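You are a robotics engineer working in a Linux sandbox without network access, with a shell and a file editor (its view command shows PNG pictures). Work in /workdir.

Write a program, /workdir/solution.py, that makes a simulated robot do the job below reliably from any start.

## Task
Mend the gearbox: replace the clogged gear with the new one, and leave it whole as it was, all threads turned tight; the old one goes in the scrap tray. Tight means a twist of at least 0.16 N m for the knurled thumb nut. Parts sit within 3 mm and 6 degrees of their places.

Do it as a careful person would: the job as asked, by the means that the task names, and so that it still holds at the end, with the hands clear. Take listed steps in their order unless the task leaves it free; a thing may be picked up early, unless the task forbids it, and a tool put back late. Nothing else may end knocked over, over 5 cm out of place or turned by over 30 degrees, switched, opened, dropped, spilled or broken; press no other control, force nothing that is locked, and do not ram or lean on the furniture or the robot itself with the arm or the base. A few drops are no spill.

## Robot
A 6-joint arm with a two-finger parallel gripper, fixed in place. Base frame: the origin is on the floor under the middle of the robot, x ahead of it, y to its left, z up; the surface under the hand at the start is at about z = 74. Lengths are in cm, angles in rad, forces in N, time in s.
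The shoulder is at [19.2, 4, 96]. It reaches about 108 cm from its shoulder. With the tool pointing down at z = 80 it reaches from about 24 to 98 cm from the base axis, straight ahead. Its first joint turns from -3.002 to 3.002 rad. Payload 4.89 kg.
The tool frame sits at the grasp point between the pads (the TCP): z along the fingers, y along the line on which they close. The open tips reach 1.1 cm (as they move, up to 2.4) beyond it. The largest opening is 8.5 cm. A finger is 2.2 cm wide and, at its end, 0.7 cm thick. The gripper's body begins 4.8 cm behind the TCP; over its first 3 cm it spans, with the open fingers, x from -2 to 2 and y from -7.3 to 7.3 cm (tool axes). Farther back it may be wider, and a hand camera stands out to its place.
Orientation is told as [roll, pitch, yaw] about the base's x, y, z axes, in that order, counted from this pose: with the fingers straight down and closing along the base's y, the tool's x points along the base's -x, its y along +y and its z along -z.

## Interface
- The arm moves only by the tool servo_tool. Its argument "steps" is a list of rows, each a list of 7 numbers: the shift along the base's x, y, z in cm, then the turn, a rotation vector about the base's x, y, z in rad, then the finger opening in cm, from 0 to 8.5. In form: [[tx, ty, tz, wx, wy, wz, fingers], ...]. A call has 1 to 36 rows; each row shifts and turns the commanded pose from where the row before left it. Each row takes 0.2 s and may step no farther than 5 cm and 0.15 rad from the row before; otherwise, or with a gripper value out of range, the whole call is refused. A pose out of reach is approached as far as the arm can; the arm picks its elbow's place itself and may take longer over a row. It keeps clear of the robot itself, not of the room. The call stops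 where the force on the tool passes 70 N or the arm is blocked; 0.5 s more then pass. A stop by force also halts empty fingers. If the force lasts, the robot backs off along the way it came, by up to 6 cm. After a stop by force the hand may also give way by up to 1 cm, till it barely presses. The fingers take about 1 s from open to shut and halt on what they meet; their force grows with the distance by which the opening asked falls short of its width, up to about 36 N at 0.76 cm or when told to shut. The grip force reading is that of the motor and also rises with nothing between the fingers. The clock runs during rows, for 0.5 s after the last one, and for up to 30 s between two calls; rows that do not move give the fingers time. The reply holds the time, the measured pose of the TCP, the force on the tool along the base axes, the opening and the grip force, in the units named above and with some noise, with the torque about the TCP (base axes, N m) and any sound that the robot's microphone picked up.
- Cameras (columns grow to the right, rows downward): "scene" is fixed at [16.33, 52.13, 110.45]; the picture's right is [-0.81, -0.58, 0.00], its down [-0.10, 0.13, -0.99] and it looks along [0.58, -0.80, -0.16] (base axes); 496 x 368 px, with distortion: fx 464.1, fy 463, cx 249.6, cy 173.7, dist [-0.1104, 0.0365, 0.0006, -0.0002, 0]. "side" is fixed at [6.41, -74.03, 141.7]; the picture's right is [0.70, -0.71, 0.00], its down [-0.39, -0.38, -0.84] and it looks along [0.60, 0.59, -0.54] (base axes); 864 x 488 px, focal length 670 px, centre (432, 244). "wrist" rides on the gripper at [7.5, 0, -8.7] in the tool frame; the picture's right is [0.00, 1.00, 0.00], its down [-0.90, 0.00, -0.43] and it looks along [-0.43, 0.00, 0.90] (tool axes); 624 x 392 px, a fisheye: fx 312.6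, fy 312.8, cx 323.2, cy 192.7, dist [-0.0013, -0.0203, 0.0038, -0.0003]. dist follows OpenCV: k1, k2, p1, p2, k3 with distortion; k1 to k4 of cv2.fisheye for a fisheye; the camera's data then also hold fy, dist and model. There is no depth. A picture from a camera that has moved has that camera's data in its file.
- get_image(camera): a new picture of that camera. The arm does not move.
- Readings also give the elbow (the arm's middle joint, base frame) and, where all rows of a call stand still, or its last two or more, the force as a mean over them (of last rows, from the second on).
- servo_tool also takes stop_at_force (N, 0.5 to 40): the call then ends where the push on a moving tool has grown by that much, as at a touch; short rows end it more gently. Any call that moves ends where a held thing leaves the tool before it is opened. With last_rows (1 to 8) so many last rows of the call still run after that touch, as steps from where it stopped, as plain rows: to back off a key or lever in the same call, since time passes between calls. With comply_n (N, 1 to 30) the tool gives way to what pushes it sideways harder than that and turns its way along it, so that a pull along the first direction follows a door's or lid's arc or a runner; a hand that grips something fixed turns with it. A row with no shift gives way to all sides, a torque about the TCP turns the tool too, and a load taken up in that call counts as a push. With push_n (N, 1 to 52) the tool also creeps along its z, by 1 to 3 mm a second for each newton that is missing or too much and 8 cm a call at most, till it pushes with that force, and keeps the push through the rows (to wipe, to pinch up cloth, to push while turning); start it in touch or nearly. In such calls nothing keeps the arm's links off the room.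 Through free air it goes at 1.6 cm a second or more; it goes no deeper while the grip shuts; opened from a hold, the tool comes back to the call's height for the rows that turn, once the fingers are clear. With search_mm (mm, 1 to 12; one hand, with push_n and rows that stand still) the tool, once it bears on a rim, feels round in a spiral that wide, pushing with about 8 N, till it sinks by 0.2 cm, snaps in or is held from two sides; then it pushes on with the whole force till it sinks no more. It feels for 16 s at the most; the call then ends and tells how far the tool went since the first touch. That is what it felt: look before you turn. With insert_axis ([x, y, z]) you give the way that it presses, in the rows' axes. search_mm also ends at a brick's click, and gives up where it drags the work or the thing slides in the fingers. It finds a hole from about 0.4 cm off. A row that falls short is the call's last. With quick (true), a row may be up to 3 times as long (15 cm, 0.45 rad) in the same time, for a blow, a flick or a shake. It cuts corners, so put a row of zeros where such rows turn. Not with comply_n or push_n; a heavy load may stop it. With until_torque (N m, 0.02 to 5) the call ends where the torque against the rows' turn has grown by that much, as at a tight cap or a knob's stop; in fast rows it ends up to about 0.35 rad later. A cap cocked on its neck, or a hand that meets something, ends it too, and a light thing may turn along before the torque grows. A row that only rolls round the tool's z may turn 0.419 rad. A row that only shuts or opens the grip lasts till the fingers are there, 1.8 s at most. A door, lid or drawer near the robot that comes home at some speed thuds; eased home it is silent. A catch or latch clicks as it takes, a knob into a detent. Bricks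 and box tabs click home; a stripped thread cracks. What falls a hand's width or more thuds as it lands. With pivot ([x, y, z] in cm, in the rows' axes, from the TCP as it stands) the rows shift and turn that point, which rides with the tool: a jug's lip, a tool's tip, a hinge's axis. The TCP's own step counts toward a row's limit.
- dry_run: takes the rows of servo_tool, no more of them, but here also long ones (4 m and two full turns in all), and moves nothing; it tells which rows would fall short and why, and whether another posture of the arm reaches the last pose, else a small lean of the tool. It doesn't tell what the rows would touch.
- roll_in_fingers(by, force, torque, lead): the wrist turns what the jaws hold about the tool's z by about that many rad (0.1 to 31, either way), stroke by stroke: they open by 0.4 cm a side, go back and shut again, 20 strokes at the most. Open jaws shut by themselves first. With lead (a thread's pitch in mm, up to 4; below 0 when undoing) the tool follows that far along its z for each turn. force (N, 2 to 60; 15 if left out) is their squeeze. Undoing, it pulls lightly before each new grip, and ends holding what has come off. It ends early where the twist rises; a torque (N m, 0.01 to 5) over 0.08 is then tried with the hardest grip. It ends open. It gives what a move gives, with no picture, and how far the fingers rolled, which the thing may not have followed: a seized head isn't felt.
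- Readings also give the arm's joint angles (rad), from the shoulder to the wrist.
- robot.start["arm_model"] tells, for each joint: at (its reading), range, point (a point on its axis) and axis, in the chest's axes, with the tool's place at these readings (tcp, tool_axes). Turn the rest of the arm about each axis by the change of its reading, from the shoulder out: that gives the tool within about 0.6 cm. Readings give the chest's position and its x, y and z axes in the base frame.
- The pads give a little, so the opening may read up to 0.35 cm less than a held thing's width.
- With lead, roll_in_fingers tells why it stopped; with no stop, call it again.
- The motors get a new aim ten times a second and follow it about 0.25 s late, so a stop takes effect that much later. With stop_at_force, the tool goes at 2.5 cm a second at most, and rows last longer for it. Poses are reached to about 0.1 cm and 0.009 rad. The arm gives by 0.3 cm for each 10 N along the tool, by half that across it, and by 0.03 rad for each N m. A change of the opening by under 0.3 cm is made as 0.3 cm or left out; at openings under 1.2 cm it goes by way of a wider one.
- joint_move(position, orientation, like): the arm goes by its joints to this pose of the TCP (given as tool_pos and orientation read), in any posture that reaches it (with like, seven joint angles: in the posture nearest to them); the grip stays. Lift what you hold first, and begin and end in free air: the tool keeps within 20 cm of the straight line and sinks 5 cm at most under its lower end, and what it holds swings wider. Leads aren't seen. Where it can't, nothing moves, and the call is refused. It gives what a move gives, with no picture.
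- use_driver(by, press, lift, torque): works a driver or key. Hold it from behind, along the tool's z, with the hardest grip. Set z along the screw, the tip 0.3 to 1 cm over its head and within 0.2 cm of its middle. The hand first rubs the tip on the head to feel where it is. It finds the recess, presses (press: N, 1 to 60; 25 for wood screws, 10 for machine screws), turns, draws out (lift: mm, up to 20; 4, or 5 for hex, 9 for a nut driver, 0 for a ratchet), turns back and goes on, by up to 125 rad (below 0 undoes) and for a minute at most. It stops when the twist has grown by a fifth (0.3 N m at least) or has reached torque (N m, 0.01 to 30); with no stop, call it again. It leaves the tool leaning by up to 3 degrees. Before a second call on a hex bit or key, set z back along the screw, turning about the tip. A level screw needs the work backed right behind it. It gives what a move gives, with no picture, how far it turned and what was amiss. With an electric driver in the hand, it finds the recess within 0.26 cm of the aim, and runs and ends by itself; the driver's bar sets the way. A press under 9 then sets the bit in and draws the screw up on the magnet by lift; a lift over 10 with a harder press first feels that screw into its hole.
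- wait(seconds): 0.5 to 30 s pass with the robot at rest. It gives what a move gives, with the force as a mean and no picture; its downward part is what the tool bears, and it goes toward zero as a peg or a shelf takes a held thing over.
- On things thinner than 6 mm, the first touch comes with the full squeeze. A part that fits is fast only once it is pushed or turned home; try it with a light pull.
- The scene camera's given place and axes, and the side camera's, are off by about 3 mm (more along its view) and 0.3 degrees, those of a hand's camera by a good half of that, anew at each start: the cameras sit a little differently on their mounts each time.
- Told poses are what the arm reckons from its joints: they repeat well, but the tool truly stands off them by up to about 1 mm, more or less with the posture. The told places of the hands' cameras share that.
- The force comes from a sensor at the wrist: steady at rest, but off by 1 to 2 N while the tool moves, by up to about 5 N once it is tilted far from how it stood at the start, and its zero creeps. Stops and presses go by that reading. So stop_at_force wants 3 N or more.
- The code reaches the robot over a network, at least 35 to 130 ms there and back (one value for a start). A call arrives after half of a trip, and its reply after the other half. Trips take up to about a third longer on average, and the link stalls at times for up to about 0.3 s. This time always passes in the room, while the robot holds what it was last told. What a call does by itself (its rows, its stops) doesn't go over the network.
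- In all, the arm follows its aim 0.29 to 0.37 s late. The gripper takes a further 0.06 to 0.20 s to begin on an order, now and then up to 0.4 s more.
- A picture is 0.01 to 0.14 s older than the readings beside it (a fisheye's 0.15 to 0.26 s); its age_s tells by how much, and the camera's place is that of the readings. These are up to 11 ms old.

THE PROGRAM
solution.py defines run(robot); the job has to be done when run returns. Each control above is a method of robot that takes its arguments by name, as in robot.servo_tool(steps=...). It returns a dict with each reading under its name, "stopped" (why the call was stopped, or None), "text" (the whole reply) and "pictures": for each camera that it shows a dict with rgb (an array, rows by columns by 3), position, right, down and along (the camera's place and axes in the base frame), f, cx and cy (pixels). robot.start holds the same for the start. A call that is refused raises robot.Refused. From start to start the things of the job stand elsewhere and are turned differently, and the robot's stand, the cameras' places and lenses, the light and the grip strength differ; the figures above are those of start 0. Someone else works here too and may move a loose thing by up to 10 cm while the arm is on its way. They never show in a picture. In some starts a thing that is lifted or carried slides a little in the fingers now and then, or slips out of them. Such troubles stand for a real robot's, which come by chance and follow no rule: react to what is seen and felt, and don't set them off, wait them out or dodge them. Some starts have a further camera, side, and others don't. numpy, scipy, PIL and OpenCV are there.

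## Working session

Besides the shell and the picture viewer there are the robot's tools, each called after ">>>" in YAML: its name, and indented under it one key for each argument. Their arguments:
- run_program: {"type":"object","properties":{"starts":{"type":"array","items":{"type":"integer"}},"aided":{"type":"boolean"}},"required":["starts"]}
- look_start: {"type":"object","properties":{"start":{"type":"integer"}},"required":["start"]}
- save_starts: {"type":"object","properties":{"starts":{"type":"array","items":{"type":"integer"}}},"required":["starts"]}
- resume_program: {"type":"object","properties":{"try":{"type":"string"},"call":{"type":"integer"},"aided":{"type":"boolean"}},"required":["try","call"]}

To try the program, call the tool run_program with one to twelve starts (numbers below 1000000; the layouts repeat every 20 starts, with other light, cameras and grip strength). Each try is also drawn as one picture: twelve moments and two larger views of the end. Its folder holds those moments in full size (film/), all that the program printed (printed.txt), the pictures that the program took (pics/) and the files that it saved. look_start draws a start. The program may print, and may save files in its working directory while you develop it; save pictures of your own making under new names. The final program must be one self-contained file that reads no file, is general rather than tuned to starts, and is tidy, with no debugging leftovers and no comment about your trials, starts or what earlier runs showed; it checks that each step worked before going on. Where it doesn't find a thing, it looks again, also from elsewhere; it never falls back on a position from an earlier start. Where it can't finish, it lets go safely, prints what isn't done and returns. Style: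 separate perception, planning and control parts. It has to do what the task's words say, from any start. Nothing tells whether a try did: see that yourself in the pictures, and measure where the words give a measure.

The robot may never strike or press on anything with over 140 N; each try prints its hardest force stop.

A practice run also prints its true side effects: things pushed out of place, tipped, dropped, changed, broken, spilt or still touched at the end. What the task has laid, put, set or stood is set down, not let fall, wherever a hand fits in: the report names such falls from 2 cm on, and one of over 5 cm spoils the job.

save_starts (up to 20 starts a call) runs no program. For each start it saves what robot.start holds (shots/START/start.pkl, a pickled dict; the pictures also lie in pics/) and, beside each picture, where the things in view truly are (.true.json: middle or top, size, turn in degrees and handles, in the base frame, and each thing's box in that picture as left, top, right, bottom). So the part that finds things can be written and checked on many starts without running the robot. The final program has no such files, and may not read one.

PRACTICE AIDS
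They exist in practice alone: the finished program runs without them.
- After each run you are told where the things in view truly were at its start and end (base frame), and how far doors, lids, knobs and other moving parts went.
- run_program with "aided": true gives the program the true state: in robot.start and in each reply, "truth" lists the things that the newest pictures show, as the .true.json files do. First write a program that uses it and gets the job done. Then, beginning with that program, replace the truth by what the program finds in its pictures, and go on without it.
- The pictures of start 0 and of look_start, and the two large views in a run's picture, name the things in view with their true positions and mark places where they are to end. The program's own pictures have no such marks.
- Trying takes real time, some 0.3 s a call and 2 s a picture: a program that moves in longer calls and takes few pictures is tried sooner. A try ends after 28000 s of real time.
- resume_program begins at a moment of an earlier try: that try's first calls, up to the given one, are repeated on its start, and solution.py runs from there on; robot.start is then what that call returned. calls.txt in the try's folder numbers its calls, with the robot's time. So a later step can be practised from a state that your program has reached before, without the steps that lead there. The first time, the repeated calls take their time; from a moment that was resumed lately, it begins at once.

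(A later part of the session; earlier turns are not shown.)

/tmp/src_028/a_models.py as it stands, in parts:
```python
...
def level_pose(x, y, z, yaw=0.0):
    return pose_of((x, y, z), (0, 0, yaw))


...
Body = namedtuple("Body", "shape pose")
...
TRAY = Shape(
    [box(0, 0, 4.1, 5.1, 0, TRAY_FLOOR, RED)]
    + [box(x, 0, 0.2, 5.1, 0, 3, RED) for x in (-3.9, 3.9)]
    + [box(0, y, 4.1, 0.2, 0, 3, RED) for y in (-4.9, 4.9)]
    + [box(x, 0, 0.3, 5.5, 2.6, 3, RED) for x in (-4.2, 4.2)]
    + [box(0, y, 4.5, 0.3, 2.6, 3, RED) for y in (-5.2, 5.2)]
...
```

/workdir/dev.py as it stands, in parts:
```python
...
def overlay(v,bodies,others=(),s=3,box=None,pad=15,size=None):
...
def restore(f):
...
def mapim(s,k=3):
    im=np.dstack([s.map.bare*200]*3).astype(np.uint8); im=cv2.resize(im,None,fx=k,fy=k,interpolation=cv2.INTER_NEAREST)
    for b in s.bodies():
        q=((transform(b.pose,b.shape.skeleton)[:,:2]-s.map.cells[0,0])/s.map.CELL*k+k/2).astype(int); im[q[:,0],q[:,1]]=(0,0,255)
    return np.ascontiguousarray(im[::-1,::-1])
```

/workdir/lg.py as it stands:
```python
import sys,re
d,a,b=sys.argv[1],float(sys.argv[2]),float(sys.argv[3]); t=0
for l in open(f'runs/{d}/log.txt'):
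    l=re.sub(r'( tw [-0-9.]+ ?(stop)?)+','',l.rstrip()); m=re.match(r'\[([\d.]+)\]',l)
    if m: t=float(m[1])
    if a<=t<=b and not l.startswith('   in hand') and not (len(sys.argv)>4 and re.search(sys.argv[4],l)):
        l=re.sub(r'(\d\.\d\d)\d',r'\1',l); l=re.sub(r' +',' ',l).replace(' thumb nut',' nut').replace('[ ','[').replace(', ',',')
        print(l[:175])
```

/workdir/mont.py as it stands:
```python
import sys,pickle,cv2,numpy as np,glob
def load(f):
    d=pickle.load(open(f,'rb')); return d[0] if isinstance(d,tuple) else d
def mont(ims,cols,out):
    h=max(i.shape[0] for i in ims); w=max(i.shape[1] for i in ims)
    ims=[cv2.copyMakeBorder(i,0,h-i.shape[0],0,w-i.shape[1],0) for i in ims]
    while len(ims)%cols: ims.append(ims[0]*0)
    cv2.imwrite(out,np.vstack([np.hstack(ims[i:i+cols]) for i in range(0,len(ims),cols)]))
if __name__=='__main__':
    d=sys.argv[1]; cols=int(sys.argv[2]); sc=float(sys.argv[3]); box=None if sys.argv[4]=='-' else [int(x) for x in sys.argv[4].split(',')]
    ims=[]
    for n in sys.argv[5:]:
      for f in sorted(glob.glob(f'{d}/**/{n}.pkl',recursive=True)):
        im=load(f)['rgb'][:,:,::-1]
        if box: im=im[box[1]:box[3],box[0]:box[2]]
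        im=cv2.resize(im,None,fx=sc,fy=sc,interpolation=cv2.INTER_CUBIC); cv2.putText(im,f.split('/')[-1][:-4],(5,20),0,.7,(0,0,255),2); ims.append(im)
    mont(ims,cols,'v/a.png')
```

>>> run_program:
  starts: [44,45,46,47,48,49,50,51,52,53,54,55]
  aided: true

```text
start 44: the program ran to its end; ended at 1654 s after 701 calls; force stops 0; side effects: none; picture: runs/028_start44/film.png
truly, at the start (base frame, cm): new gear middle [65.8, -13.9, 74.7], turned 37.0 degrees; filament guide middle [68.0, -25.7, 80.7], turned -90.0 degrees; large reduction gear middle [68.0, -25.0, 82.4], turned -90.0 degrees; gear cover middle [68.0, -25.0, 82.6], turned -90.0 degrees; bracket fan middle [68.0, -25.0, 84.4], turned -90.0 degrees; knurled thumb nut middle [63.8, -25.0, 85.2], turned -90.0 degrees; knurled thumb nut middle [72.2, -25.0, 85.2], turned -90.0 degrees; scrap tray top [74.0, -55.0, 74.4], turned -90.0 degrees
truly, at the end (base frame, cm): filament guide middle [67.9, -25.7, 80.7], turned -90.0 degrees; large reduction gear middle [68.0, -24.9, 82.4], turned -91.0 degrees; gear cover middle [68.1, -25.0, 82.6], turned -90.0 degrees; bracket fan middle [68.0, -24.9, 84.4], turned 90.0 degrees; knurled thumb nut middle [63.8, -24.9, 85.2], turned -36.0 degrees; knurled thumb nut middle [72.2, -24.9, 85.2], turned -144.0 degrees; clogged gear middle [74.0, -55.0, 75.1], turned -150.0 degrees; scrap tray top [74.0, -55.0, 74.4], turned -90.0 degrees; scrap tray middle [74.0, -55.0, 75.5], turned -90.0 degrees
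[165.6] take off the second thumb nut: injected
[451.4] take off the fan bracket: injected
[864.7] take off the fan bracket: it had to be drawn into the open first
[1069.3] take off the large gear: injected
[1072.7] take off the large gear: it lies on its seat
[1243.0] fit the filament guide: injected
[1441.6] fit the first thumb nut: injected
[1445.1] fit the first thumb nut: it lies on its seat
[1653.5] The gearbox is mended.

start 45: the program ran to its end; ended at 1338 s after 614 calls; force stops 0; side effects: none; picture: runs/028_start45/film.png
truly, at the start (base frame, cm): new gear middle [61.5, -27.2, 74.7], turned 172.0 degrees; filament guide middle [63.0, -15.7, 80.7], turned -90.0 degrees; large reduction gear middle [63.0, -15.0, 82.4], turned -90.0 degrees; gear cover middle [63.0, -15.0, 82.6], turned -90.0 degrees; bracket fan middle [63.0, -15.0, 84.4], turned -90.0 degrees; knurled thumb nut middle [58.8, -15.0, 85.2], turned -90.0 degrees; knurled thumb nut middle [67.2, -15.0, 85.2], turned -90.0 degrees; scrap tray top [69.0, -45.0, 74.4], turned -90.0 degrees
truly, at the end (base frame, cm): new gear middle [63.0, -14.9, 80.5], turned -140.0 degrees; filament guide middle [63.0, -15.7, 80.7], turned -90.0 degrees; large reduction gear middle [63.0, -15.0, 82.4], turned -90.0 degrees; gear cover middle [63.0, -15.0, 82.6], turned -90.0 degrees; bracket fan middle [63.0, -15.0, 84.4], turned -90.0 degrees; knurled thumb nut middle [58.8, -14.9, 85.2], turned 44.0 degrees; knurled thumb nut middle [67.2, -14.9, 85.2], turned -102.0 degrees; clogged gear middle [68.6, -45.0, 75.1], turned -150.0 degrees; scrap tray top [69.0, -45.0, 74.4], turned -90.0 degrees; scrap tray middle [69.0, -45.0, 75.5], turned -90.0 degrees; leaflet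 middle [87.2, -22.1, 87.3], turned -94.0 degrees
[302.5] take off the fan bracket: injected
[305.1] take off the fan bracket: it lies on its seat
[419.2] take off the filament guide: injected
[533.3] fit the new gear: injected
[536.1] fit the new gear: it lies on its seat
[902.5] fit the second thumb nut: injected
[1338.3] The gearbox is mended.

start 46: the program ran to its end; ended at 1230 s after 551 calls; force stops 0; side effects: none; picture: runs/028_start46/film.png
truly, at the start (base frame, cm): new gear middle [55.5, -0.1, 74.7], turned 24.0 degrees; filament guide middle [58.0, -10.7, 80.7], turned -90.0 degrees; large reduction gear middle [58.0, -10.0, 82.4], turned -90.0 degrees; gear cover middle [58.0, -10.0, 82.6], turned -90.0 degrees; bracket fan middle [58.0, -10.0, 84.4], turned -90.0 degrees; knurled thumb nut middle [53.8, -10.0, 85.2], turned -90.0 degrees; knurled thumb nut middle [62.2, -10.0, 85.2], turned -90.0 degrees; clogged gear middle [58.0, -10.0, 80.5], turned -90.0 degrees; scrap tray top [64.0, -40.0, 74.4], turned -90.0 degrees
truly, at the end (base frame, cm): new gear middle [58.1, -10.0, 80.5], turned 165.0 degrees; filament guide middle [58.0, -10.7, 80.7], turned -90.0 degrees; large reduction gear middle [58.0, -10.0, 82.4], turned -90.0 degrees; gear cover middle [58.0, -10.0, 82.6], turned 90.0 degrees; bracket fan middle [58.1, -10.0, 84.4], turned -90.0 degrees; knurled thumb nut middle [53.8, -10.0, 85.2], turned -3.0 degrees; knurled thumb nut middle [62.2, -10.0, 85.2], turned -67.0 degrees; clogged gear middle [63.7, -40.3, 75.1], turned -150.0 degrees; scrap tray top [64.0, -40.0, 74.4], turned -90.0 degrees; scrap tray middle [64.0, -40.0, 75.5], turned -90.0 degrees
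[271.3] take off the first thumb nut: injected
[507.5] take off the fan bracket: injected
[572.9] take off the gear cover: injected
[1230.0] The gearbox is mended.

start 47: the program ran to its end; ended at 1382 s after 573 calls; force stops 0; side effects: ex clogged was dropped, not set down; picture: runs/028_start47/film.png
truly, at the start (base frame, cm): new gear middle [69.7, -16.3, 74.7], turned 134.0 degrees; filament guide middle [73.0, -5.7, 80.7], turned -90.0 degrees; large reduction gear middle [73.0, -5.0, 82.4], turned -90.0 degrees; gear cover middle [73.0, -5.0, 82.6], turned -90.0 degrees; bracket fan middle [73.0, -5.0, 84.4], turned -90.0 degrees; knurled thumb nut middle [68.8, -5.0, 85.2], turned -90.0 degrees; knurled thumb nut middle [77.2, -5.0, 85.2], turned -90.0 degrees; scrap tray top [79.0, -35.0, 74.4], turned -90.0 degrees
truly, at the end (base frame, cm): new gear middle [69.4, -17.4, 74.7], turned 126.0 degrees; filament guide middle [48.7, -27.2, 74.9], turned -90.0 degrees; large reduction gear middle [51.5, -13.0, 74.9], turned 106.0 degrees; gear cover middle [56.1, 5.4, 75.1], turned 90.0 degrees; bracket fan middle [69.8, 13.3, 74.7], turned -89.0 degrees; knurled thumb nut middle [58.1, -6.1, 75.2], turned -111.0 degrees; knurled thumb nut middle [61.1, -14.1, 75.2], turned 54.0 degrees; clogged gear middle [45.3, 12.8, 74.7], turned -85.0 degrees; scrap tray top [79.0, -35.0, 74.4], turned -90.0 degrees; scrap tray middle [79.0, -35.0, 75.5], turned -90.0 degrees
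[272.8] take off the first thumb nut: injected
[446.8] take off the fan bracket: injected
[504.0] take off the gear cover: it slipped out of the fingers
[667.6] take off the gear cover: injected
[854.6] take off the large gear: injected
[1028.3] take off the filament guide: injected
[1306.9] scrap the clogged gear: injected
[1382.4] Stopped: the fingers can't get at the clogged gear. Not done: scrap the clogged gear, fit the new gear, fit the filament guide, fit the large gear, fit the gear cover, fit the fan bracket, fit the first thumb nut, fit the second thumb nut, see that the clogged gear is in the tray.

start 48: the program ran to its end; ended at 1224 s after 565 calls; force stops 0; side effects: none; picture: runs/028_start48/film.png
truly, at the start (base frame, cm): new gear middle [56.9, 8.2, 74.7], turned 126.0 degrees; filament guide middle [63.0, -5.7, 80.7], turned -90.0 degrees; large reduction gear middle [63.0, -5.0, 82.4], turned -90.0 degrees; gear cover middle [63.0, -5.0, 82.6], turned -90.0 degrees; bracket fan middle [63.0, -5.0, 84.4], turned -90.0 degrees; knurled thumb nut middle [58.8, -5.0, 85.2], turned -90.0 degrees; knurled thumb nut middle [67.2, -5.0, 85.2], turned -90.0 degrees; scrap tray top [69.0, -35.0, 74.4], turned -90.0 degrees
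truly, at the end (base frame, cm): new gear middle [63.0, -5.0, 80.5], turned -178.0 degrees; filament guide middle [63.0, -5.6, 80.7], turned -90.0 degrees; large reduction gear middle [63.0, -4.9, 82.4], turned -90.0 degrees; gear cover middle [63.0, -4.9, 82.6], turned -90.0 degrees; bracket fan middle [63.0, -4.9, 84.4], turned -90.0 degrees; knurled thumb nut middle [58.8, -5.0, 85.2], turned -2.0 degrees; knurled thumb nut middle [67.2, -5.0, 85.2], turned -43.0 degrees; clogged gear middle [68.5, -34.7, 75.1], turned -140.0 degrees; scrap tray top [69.0, -34.9, 74.4], turned -90.0 degrees; scrap tray middle [69.0, -34.9, 75.5], turned -90.0 degrees
[327.1] take off the gear cover: injected
[659.2] scrap the clogged gear: injected
[712.8] fit the new gear: injected
[840.7] fit the large gear: injected
[843.3] fit the large gear: it lies on its seat
[1224.3] The gearbox is mended.

start 49: the program ran to its end; ended at 1315 s after 591 calls; force stops 0; side effects: none; picture: runs/028_start49/film.png
truly, at the start (base frame, cm): new gear middle [45.0, -9.5, 74.7], turned 93.0 degrees; filament guide middle [63.0, -15.7, 80.7], turned -90.0 degrees; large reduction gear middle [63.0, -15.0, 82.4], turned -90.0 degrees; gear cover middle [63.0, -15.0, 82.6], turned -90.0 degrees; bracket fan middle [63.0, -15.0, 84.4], turned -90.0 degrees; knurled thumb nut middle [58.8, -15.0, 85.2], turned -90.0 degrees; knurled thumb nut middle [67.2, -15.0, 85.2], turned -90.0 degrees; scrap tray top [69.0, -45.0, 74.4], turned -90.0 degrees
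truly, at the end (base frame, cm): new gear middle [63.0, -15.0, 80.5], turned 155.0 degrees; filament guide middle [63.1, -15.7, 80.7], turned -90.0 degrees; large reduction gear middle [63.0, -15.0, 82.4], turned -90.0 degrees; gear cover middle [63.1, -15.0, 82.6], turned -90.0 degrees; bracket fan middle [63.1, -15.0, 84.4], turned 90.0 degrees; knurled thumb nut middle [58.8, -14.9, 85.2], turned -32.0 degrees; knurled thumb nut middle [67.2, -14.9, 85.2], turned 60.0 degrees; clogged gear middle [68.7, -45.4, 75.1], turned -150.0 degrees; scrap tray top [69.0, -45.0, 74.4], turned -90.0 degrees; scrap tray middle [69.0, -45.0, 75.5], turned -90.0 degrees; leaflet middle [95.9, -22.5, 87.3], turned -76.0 degrees
[396.9] take off the filament guide: injected
[710.1] fit the large gear: injected
[713.0] fit the large gear: it lies on its seat
[779.2] fit the fan bracket: injected
[940.6] fit the first thumb nut: injected
[1169.0] fit the second thumb nut: injected
[1315.3] The gearbox is mended.

start 50: the program ran to its end; ended at 1215 s after 495 calls; force stops 0; side effects: none; picture: runs/028_start50/film.png
truly, at the start (base frame, cm): new gear middle [83.9, -23.7, 74.7], turned 71.0 degrees; filament guide middle [73.0, -15.7, 80.7], turned -90.0 degrees; large reduction gear middle [73.0, -15.0, 82.4], turned -90.0 degrees; gear cover middle [73.0, -15.0, 82.6], turned -90.0 degrees; bracket fan middle [73.0, -15.0, 84.4], turned -90.0 degrees; knurled thumb nut middle [68.8, -15.0, 85.2], turned -90.0 degrees; knurled thumb nut middle [77.2, -15.0, 85.2], turned -90.0 degrees; scrap tray top [79.0, -45.0, 74.4], turned -90.0 degrees
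truly, at the end (base frame, cm): new gear middle [83.9, -23.7, 74.7], turned 71.0 degrees; filament guide middle [73.0, -15.7, 80.7], turned -90.0 degrees; large reduction gear middle [73.0, -15.0, 82.4], turned -90.0 degrees; gear cover middle [73.0, -14.9, 82.6], turned -90.0 degrees; bracket fan middle [73.0, -14.9, 84.4], turned -90.0 degrees; knurled thumb nut middle [58.1, -15.5, 75.2], turned -102.0 degrees; knurled thumb nut middle [80.8, -77.6, 75.2], turned 115.0 degrees; scrap tray top [79.0, -45.0, 74.4], turned -90.0 degrees; leaflet middle [103.9, -15.4, 87.3], turned -82.0 degrees
[261.3] take off the first thumb nut: injected
[1214.7] Stopped: the first thumb nut wasn't found. Not done: take off the first thumb nut, take off the fan bracket, take off the gear cover, take off the large gear, take off the filament guide, scrap the clogged gear, fit the new gear, fit the filament guide, fit the large gear, fit the gear cover, fit the fan bracket, fit the first thumb nut, fit the second thumb nut, see that the clogged gear is in the tray.

start 51: the program ran to its end; ended at 1189 s after 500 calls; force stops 0; side effects: ex clogged was dropped, not set down; picture: runs/028_start51/film.png
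truly, at the start (base frame, cm): new gear middle [52.4, -34.8, 74.7], turned -173.0 degrees; filament guide middle [58.0, -20.7, 80.7], turned -90.0 degrees; large reduction gear middle [58.0, -20.0, 82.4], turned -90.0 degrees; gear cover middle [58.0, -20.0, 82.6], turned -90.0 degrees; bracket fan middle [58.0, -20.0, 84.4], turned -90.0 degrees; knurled thumb nut middle [53.8, -20.0, 85.2], turned -90.0 degrees; knurled thumb nut middle [62.2, -20.0, 85.2], turned -90.0 degrees; scrap tray top [64.0, -50.0, 74.4], turned -90.0 degrees
truly, at the end (base frame, cm): new gear middle [52.4, -34.8, 74.7], turned -173.0 degrees; filament guide middle [43.6, 8.5, 74.9], turned -90.0 degrees; large reduction gear middle [44.0, -9.0, 74.9], turned -94.0 degrees; gear cover middle [34.5, -27.9, 75.1], turned 90.0 degrees; bracket fan middle [54.7, -1.3, 74.7], turned -90.0 degrees; knurled thumb nut middle [46.0, -28.9, 75.2], turned -90.0 degrees; knurled thumb nut middle [43.1, -20.1, 75.2], turned -99.0 degrees; clogged gear middle [82.3, -50.5, 74.9], turned -35.0 degrees; scrap tray top [64.0, -50.0, 74.4], turned -90.0 degrees; scrap tray middle [64.0, -50.0, 75.5], turned -90.0 degrees; leaflet middle [87.8, -29.4, 87.3], turned -72.0 degrees
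[265.4] take off the first thumb nut: injected
[323.0] take off the fan bracket: injected
[383.7] take off the gear cover: injected
[812.3] take off the filament guide: injected
[1073.0] scrap the clogged gear: it slipped out of the fingers
[1134.1] scrap the clogged gear: injected
[1188.5] Stopped: the fingers can't get at the clogged gear. Not done: scrap the clogged gear, fit the new gear, fit the filament guide, fit the large gear, fit the gear cover, fit the fan bracket, fit the first thumb nut, fit the second thumb nut, see that the clogged gear is in the tray.

start 52: the program ran to its end; ended at 1004 s after 482 calls; force stops 0; side effects: none; picture: runs/028_start52/film.png
truly, at the start (base frame, cm): new gear middle [74.3, -33.7, 74.7], turned -27.0 degrees; filament guide middle [68.0, -25.7, 80.7], turned -90.0 degrees; large reduction gear middle [68.0, -25.0, 82.4], turned -90.0 degrees; gear cover middle [68.0, -25.0, 82.6], turned -90.0 degrees; bracket fan middle [68.0, -25.0, 84.4], turned -90.0 degrees; knurled thumb nut middle [63.8, -25.0, 85.2], turned -90.0 degrees; knurled thumb nut middle [72.2, -25.0, 85.2], turned -90.0 degrees; scrap tray top [74.0, -55.0, 74.4], turned -90.0 degrees
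truly, at the end (base frame, cm): new gear middle [68.0, -24.9, 80.5], turned 53.0 degrees; filament guide middle [68.0, -25.7, 80.7], turned -90.0 degrees; large reduction gear middle [68.0, -24.9, 82.4], turned -90.0 degrees; gear cover middle [68.0, -25.0, 82.6], turned -90.0 degrees; bracket fan middle [68.0, -25.0, 84.4], turned -90.0 degrees; knurled thumb nut middle [63.8, -24.9, 85.2], turned -1.0 degrees; knurled thumb nut middle [72.2, -24.9, 85.2], turned 0.0 degrees; clogged gear middle [73.6, -54.6, 75.1], turned -150.0 degrees; scrap tray top [74.0, -55.0, 74.4], turned -90.0 degrees; scrap tray middle [74.0, -55.0, 75.5], turned -90.0 degrees
[153.2] take off the second thumb nut: injected
[482.9] fit the new gear: injected
[573.0] fit the filament guide: injected
[670.1] fit the large gear: injected
[1003.5] The gearbox is mended.

start 53: the program ran to its end; ended at 1206 s after 544 calls; force stops 0; side effects: ex clogged was dropped, not set down; picture: runs/028_start53/film.png
truly, at the start (base frame, cm): new gear middle [75.2, -14.2, 74.7], turned -58.0 degrees; filament guide middle [68.0, -5.7, 80.7], turned -90.0 degrees; large reduction gear middle [68.0, -5.0, 82.4], turned -90.0 degrees; gear cover middle [68.0, -5.0, 82.6], turned -90.0 degrees; bracket fan middle [68.0, -5.0, 84.4], turned -90.0 degrees; knurled thumb nut middle [63.8, -5.0, 85.2], turned -90.0 degrees; knurled thumb nut middle [72.2, -5.0, 85.2], turned -90.0 degrees; scrap tray top [74.0, -35.0, 74.4], turned -90.0 degrees; scrap tray middle [74.0, -35.0, 75.5], turned -90.0 degrees
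truly, at the end (base frame, cm): new gear middle [68.0, -5.0, 80.5], turned 15.0 degrees; filament guide middle [68.0, -5.7, 80.7], turned -90.0 degrees; large reduction gear middle [68.0, -5.0, 82.4], turned -88.0 degrees; gear cover middle [68.0, -5.0, 82.6], turned -90.0 degrees; bracket fan middle [68.0, -5.0, 84.4], turned -90.0 degrees; knurled thumb nut middle [63.8, -5.0, 85.2], turned -12.0 degrees; knurled thumb nut middle [72.2, -5.0, 85.2], turned -114.0 degrees; clogged gear middle [73.5, -34.2, 75.1], turned -139.0 degrees; scrap tray top [74.0, -35.0, 74.4], turned -90.0 degrees; scrap tray middle [74.0, -35.0, 75.5], turned -90.0 degrees
[279.0] take off the first thumb nut: injected
[484.3] take off the first thumb nut: it slipped out of the fingers
[576.7] take off the gear cover: injected
[642.6] take off the large gear: injected
[645.5] take off the large gear: it lies on its seat
[663.4] take off the large gear: the filament guide came up with it
[768.1] scrap the clogged gear: injected
[1206.1] The gearbox is mended.

start 54: the program ran to its end; ended at 1358 s after 605 calls; force stops 0; side effects: none; picture: runs/028_start54/film.png
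truly, at the start (base frame, cm): new gear middle [74.0, -28.2, 74.7], turned 74.0 degrees; filament guide middle [68.0, -15.7, 80.7], turned -90.0 degrees; large reduction gear middle [68.0, -15.0, 82.4], turned -90.0 degrees; gear cover middle [68.0, -15.0, 82.6], turned -90.0 degrees; bracket fan middle [68.0, -15.0, 84.4], turned -90.0 degrees; knurled thumb nut middle [63.8, -15.0, 85.2], turned -90.0 degrees; knurled thumb nut middle [72.2, -15.0, 85.2], turned -90.0 degrees; scrap tray top [74.0, -45.0, 74.4], turned -90.0 degrees
truly, at the end (base frame, cm): new gear middle [68.0, -14.9, 80.5], turned 137.0 degrees; filament guide middle [68.0, -15.7, 80.7], turned -90.0 degrees; large reduction gear middle [68.0, -15.0, 82.4], turned -89.0 degrees; gear cover middle [68.1, -15.0, 82.6], turned 90.0 degrees; bracket fan middle [68.0, -15.0, 84.4], turned -90.0 degrees; knurled thumb nut middle [63.8, -14.9, 85.2], turned -110.0 degrees; knurled thumb nut middle [72.2, -14.9, 85.2], turned -179.0 degrees; clogged gear middle [73.6, -44.7, 75.1], turned 148.0 degrees; scrap tray top [74.0, -45.0, 74.4], turned -90.0 degrees; scrap tray middle [74.0, -45.0, 75.5], turned -90.0 degrees
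[374.9] take off the large gear: injected
[437.8] take off the filament guide: injected
[508.2] scrap the clogged gear: injected
[714.0] fit the gear cover: injected
[985.8] fit the first thumb nut: injected
[1358.2] The gearbox is mended.

start 55: the program ran to its end; ended at 1165 s after 554 calls; force stops 0; side effects: none; picture: runs/028_start55/film.png
truly, at the start (base frame, cm): new gear middle [53.5, -18.3, 74.7], turned 106.0 degrees; filament guide middle [63.0, -10.7, 80.7], turned -90.0 degrees; large reduction gear middle [63.0, -10.0, 82.4], turned -90.0 degrees; gear cover middle [63.0, -10.0, 82.6], turned -90.0 degrees; bracket fan middle [63.0, -10.0, 84.4], turned -90.0 degrees; knurled thumb nut middle [58.8, -10.0, 85.2], turned -90.0 degrees; knurled thumb nut middle [67.2, -10.0, 85.2], turned -90.0 degrees; scrap tray top [69.0, -40.0, 74.4], turned -90.0 degrees
truly, at the end (base frame, cm): new gear middle [62.9, -10.0, 80.5], turned 157.0 degrees; filament guide middle [62.9, -10.8, 80.7], turned -90.0 degrees; large reduction gear middle [63.0, -10.0, 82.4], turned 31.0 degrees; gear cover middle [63.0, -10.0, 82.6], turned -91.0 degrees; bracket fan middle [63.0, -10.0, 84.4], turned 90.0 degrees; knurled thumb nut middle [58.8, -10.0, 85.2], turned 33.0 degrees; knurled thumb nut middle [67.2, -10.0, 85.2], turned -5.0 degrees; clogged gear middle [68.7, -40.4, 75.1], turned -150.0 degrees; scrap tray top [69.0, -40.0, 74.4], turned -90.0 degrees; scrap tray middle [69.0, -40.0, 75.5], turned -90.0 degrees
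[153.0] take off the second thumb nut: injected
[518.2] take off the filament guide: injected
[620.2] fit the new gear: injected
[622.7] fit the new gear: it lies on its seat
[689.3] fit the large gear: injected
[881.5] fit the fan bracket: injected
[1165.2] The gearbox is mended.
```

```bash
cd /workdir; python3 lg.py 028_start47 1300 1400 | cut -c1-160; python3 lg.py 028_start51 1070 1200 | cut -c1-160; python3 - <<'E'
from dev import *
ims=[]
for d in ('028_start47','028_start51'):
    k=len(glob.glob(f'runs/{d}/p[0-9]*.pkl')); s,v,st=restore(f'runs/{d}/p{k:03d}.pkl'); ims.append(v.raw[:,:,::-1].astype(np.uint8))
    m=mapim(s,2); sk=cv2.resize((s.map.skyline>0).astype(np.uint8),None,fx=2,fy=2,interpolation=cv2.INTER_NEAREST)[::-1,::-1]>0; m[sk,0]=255; ims.append(m)
mont(ims,2,'/tmp/a.png')
E
```

```text
[1306.9] DROP clogged gear at [72.96,-4.8,91.57] None of: [4.36,-1.74] chest position: [-0.01,0.01,96.0] chest axes: [[1.0,0.0,0.0],[0.0,1.0,0.0],[0.0,0.0,1.0]]
[1308.3] == s15 scrap the clogged gear
 p80 confirm: d [0.06 -0.04 -0. ] w [0. 0. 0.00] e 0.87 c 0.96
[1312.3] located scrap tray [78.64 -34.42 75.52 ] yaw -0.00 tilt 0.00 [([79.0,-35.0,74.4],-90.0,None),([79.0,-35.0,75.5],-90.0,0)]
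 p81 on_seat clogged gear: d [0.09 -0.05 2.00] w [0.00 0.00 -0. ] e 0.24 c 0.00 [([45.3,12.8,74.7],-85.0,0)]
 p82 leads clogged gear: [] [([45.3,12.8,74.7],-85.0,0)]
 p83 leads clogged gear: [[83.4,-29.5,77.5],[84.7,-33.0,74.7]] []
 p86 leads clogged gear: [] [([45.3,12.8,74.7],-85.0,0)]
 p87 leads clogged gear: [] [([45.3,12.8,74.7],-85.0,0)]
 p88 leads clogged gear: [[85.1,-34.3,74.7],[83.3,-32.6,77.5],[84.9,-41.2,74.7],[83.2,-38.9,77.5]] [([45.3,12.8,74.7],-85.0,0)]
 p91 anyhow 3 views at [78.15 -41.06 74.72 ]: [78.38 -40.23 75.47] yaw -2.73 tilt 2.05 e 0.80 c 0.99 cpu 4
[1373.4] located clogged gear [78.38 -40.23 75.47] yaw -2.73 tilt 2.05 []
Stopped: the fingers can't get at the clogged gear. Not done: scrap the clogged gear,fit the new gear,fit the filament guide,fit the large gear,fit the gear cov
[1073.0] DROP clogged gear at [61.91,-38.99,91.83] stopped in row 9: the held thing left the tool; the commanded pose is now the measured one 01,0.001,1.0]] hea
[1074.5] == s13 scrap the clogged gear
 p63 confirm: d [-0.1 -0.23 -0. ] w [-0. 0. 0.00] e 0.83 c 0.94
 p63 spot scrap tray: [63.63 -49.92 74.01 ] yaw -0.00 tilt 0.00 e 0.92 c 0.99
[1076.8] located scrap tray [63.63 -49.92 75.51 ] yaw -0.00 tilt 0.00 [([64.0,-50.0,74.4],-90.0,None),([64.0,-50.0,75.5],-90.0,0)]
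 p64 leads clogged gear: [[66.3,-39.1,74.7],[69.8,-54.4,74.7],[68.1,-52.8,77.7]] [([66.2,-39.1,74.9],-107.0,90)]
 p67 anyhow 3 views at [66.34 -39.10 74.71 ]: [66.25 -39.10 74.89] yaw -1.86 tilt 1.57 e 0.84 c 0.84 cpu 3
[1105.7] located clogged gear [66.25 -39.10 74.89] yaw -1.85 tilt 1.57 [([66.2,-39.1,74.9],-107.0,90)]
[1121.8] grip 1.75 32.7 miss [0.00 0.01 0.02]
[1123.0] free grasp clogged gear w 1.78 lean 0.0 heading -0.29 -> tilt 1.57 lean 0.0
scrap the clogged gear: injected
[1134.1] DROP clogged gear at [63.68,-49.93,92.03] None of: [3.84,-2.09] chest position: [-0.01,-0.0,95.99] chest axes: [[1.0,0.0,0.0],[0.0,1.0,0.0],[0.0,0.0,1.
[1135.3] == s14 scrap the clogged gear
 p68 confirm: d [-0.01 0.06 0. ] w [-0. -0.00 0.00] e 0.93 c 0.98
[1137.4] located scrap tray [63.62 -49.86 75.51 ] yaw -0.00 tilt 0.00 [([64.0,-50.0,74.4],-90.0,None),([64.0,-50.0,75.5],-90.0,0)]
 p69 leads clogged gear: [[82.5,-50.6,74.7]] [([82.3,-50.5,74.9],-35.0,90)]
 p70 leads clogged gear: [[82.5,-50.5,74.7]] [([82.3,-50.5,74.9],-35.0,90)]
 p71 leads clogged gear: [[59.5,-49.4,74.7],[58.6,-48.7,77.3],[82.6,-50.5,74.7]] [([82.3,-50.5,74.9],-35.0,90)]
 p74 leads clogged gear: [[69.7,-56.2,74.7],[67.7,-56.0,77.3],[82.8,-50.6,74.7]] [([82.3,-50.5,74.9],-35.0,90)]
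 p77 anyhow 3 views at [69.09 -55.65 74.71 ]: [68.13 -53.92 76.12] yaw 0.15 tilt 1.66 e 0.74 c 1.00 cpu 4
[1179.5] located clogged gear [68.13 -53.92 76.12] yaw 0.15 tilt 1.66 [([82.3,-50.5,74.9],-35.0,90)]
Stopped: the fingers can't get at the clogged gear. Not done: scrap the clogged gear,fit the new gear,fit the filament guide,fit the large gear,fit the gear cov
```

View /tmp/a.png

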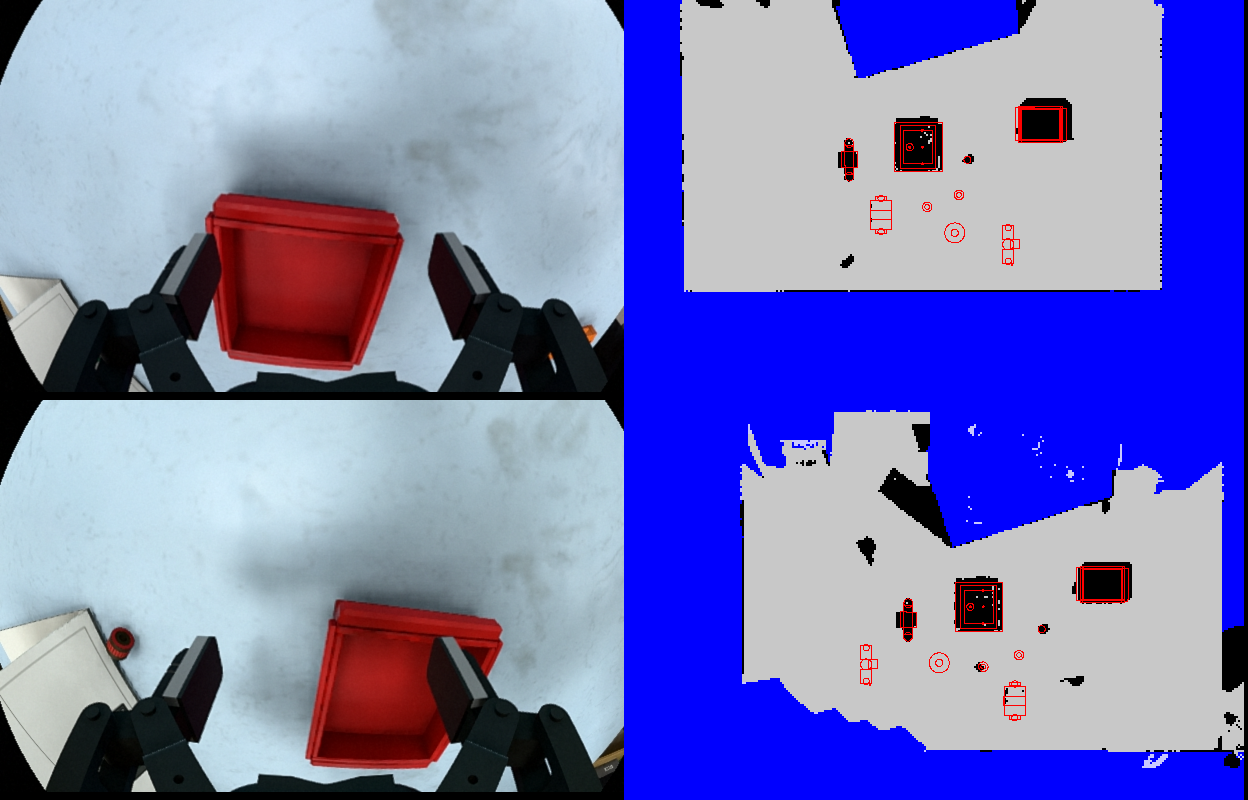

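```bash
cd /workdir; ls *.py | tr '\n' ' '; python3 - <<'E'
from dev import *
ims=[]
for d,k,t in (('028_start47',91,(79,-35)),('028_start47',89,(79,-35)),('028_start47',80,(79,-35)),('028_start51',75,(64,-50))):
    s,v,st=restore(f'runs/{d}/p{k:03d}.pkl'); v.raw=np.clip((v.raw/255.)**.7*255,0,255)
    ims.append(overlay(v,[Body(TRAY,level_pose(*t,s.level))],s=4,size=640))
mont(ims,2,'/tmp/a.png')
E
```

```text
body.py cam.py crop1.py dev.py ed.py fitmodel.py lg.py lib.py mont.py o1.py o2.py o3.py o4.py o5.py o6.py o7.py resume.py shim.py solution.py t1.py t10.py t11.py t2.py t3.py t4.py t5.py t6.py t7.py t8.py t8_old.py t9.py tab.py tw.py 
```

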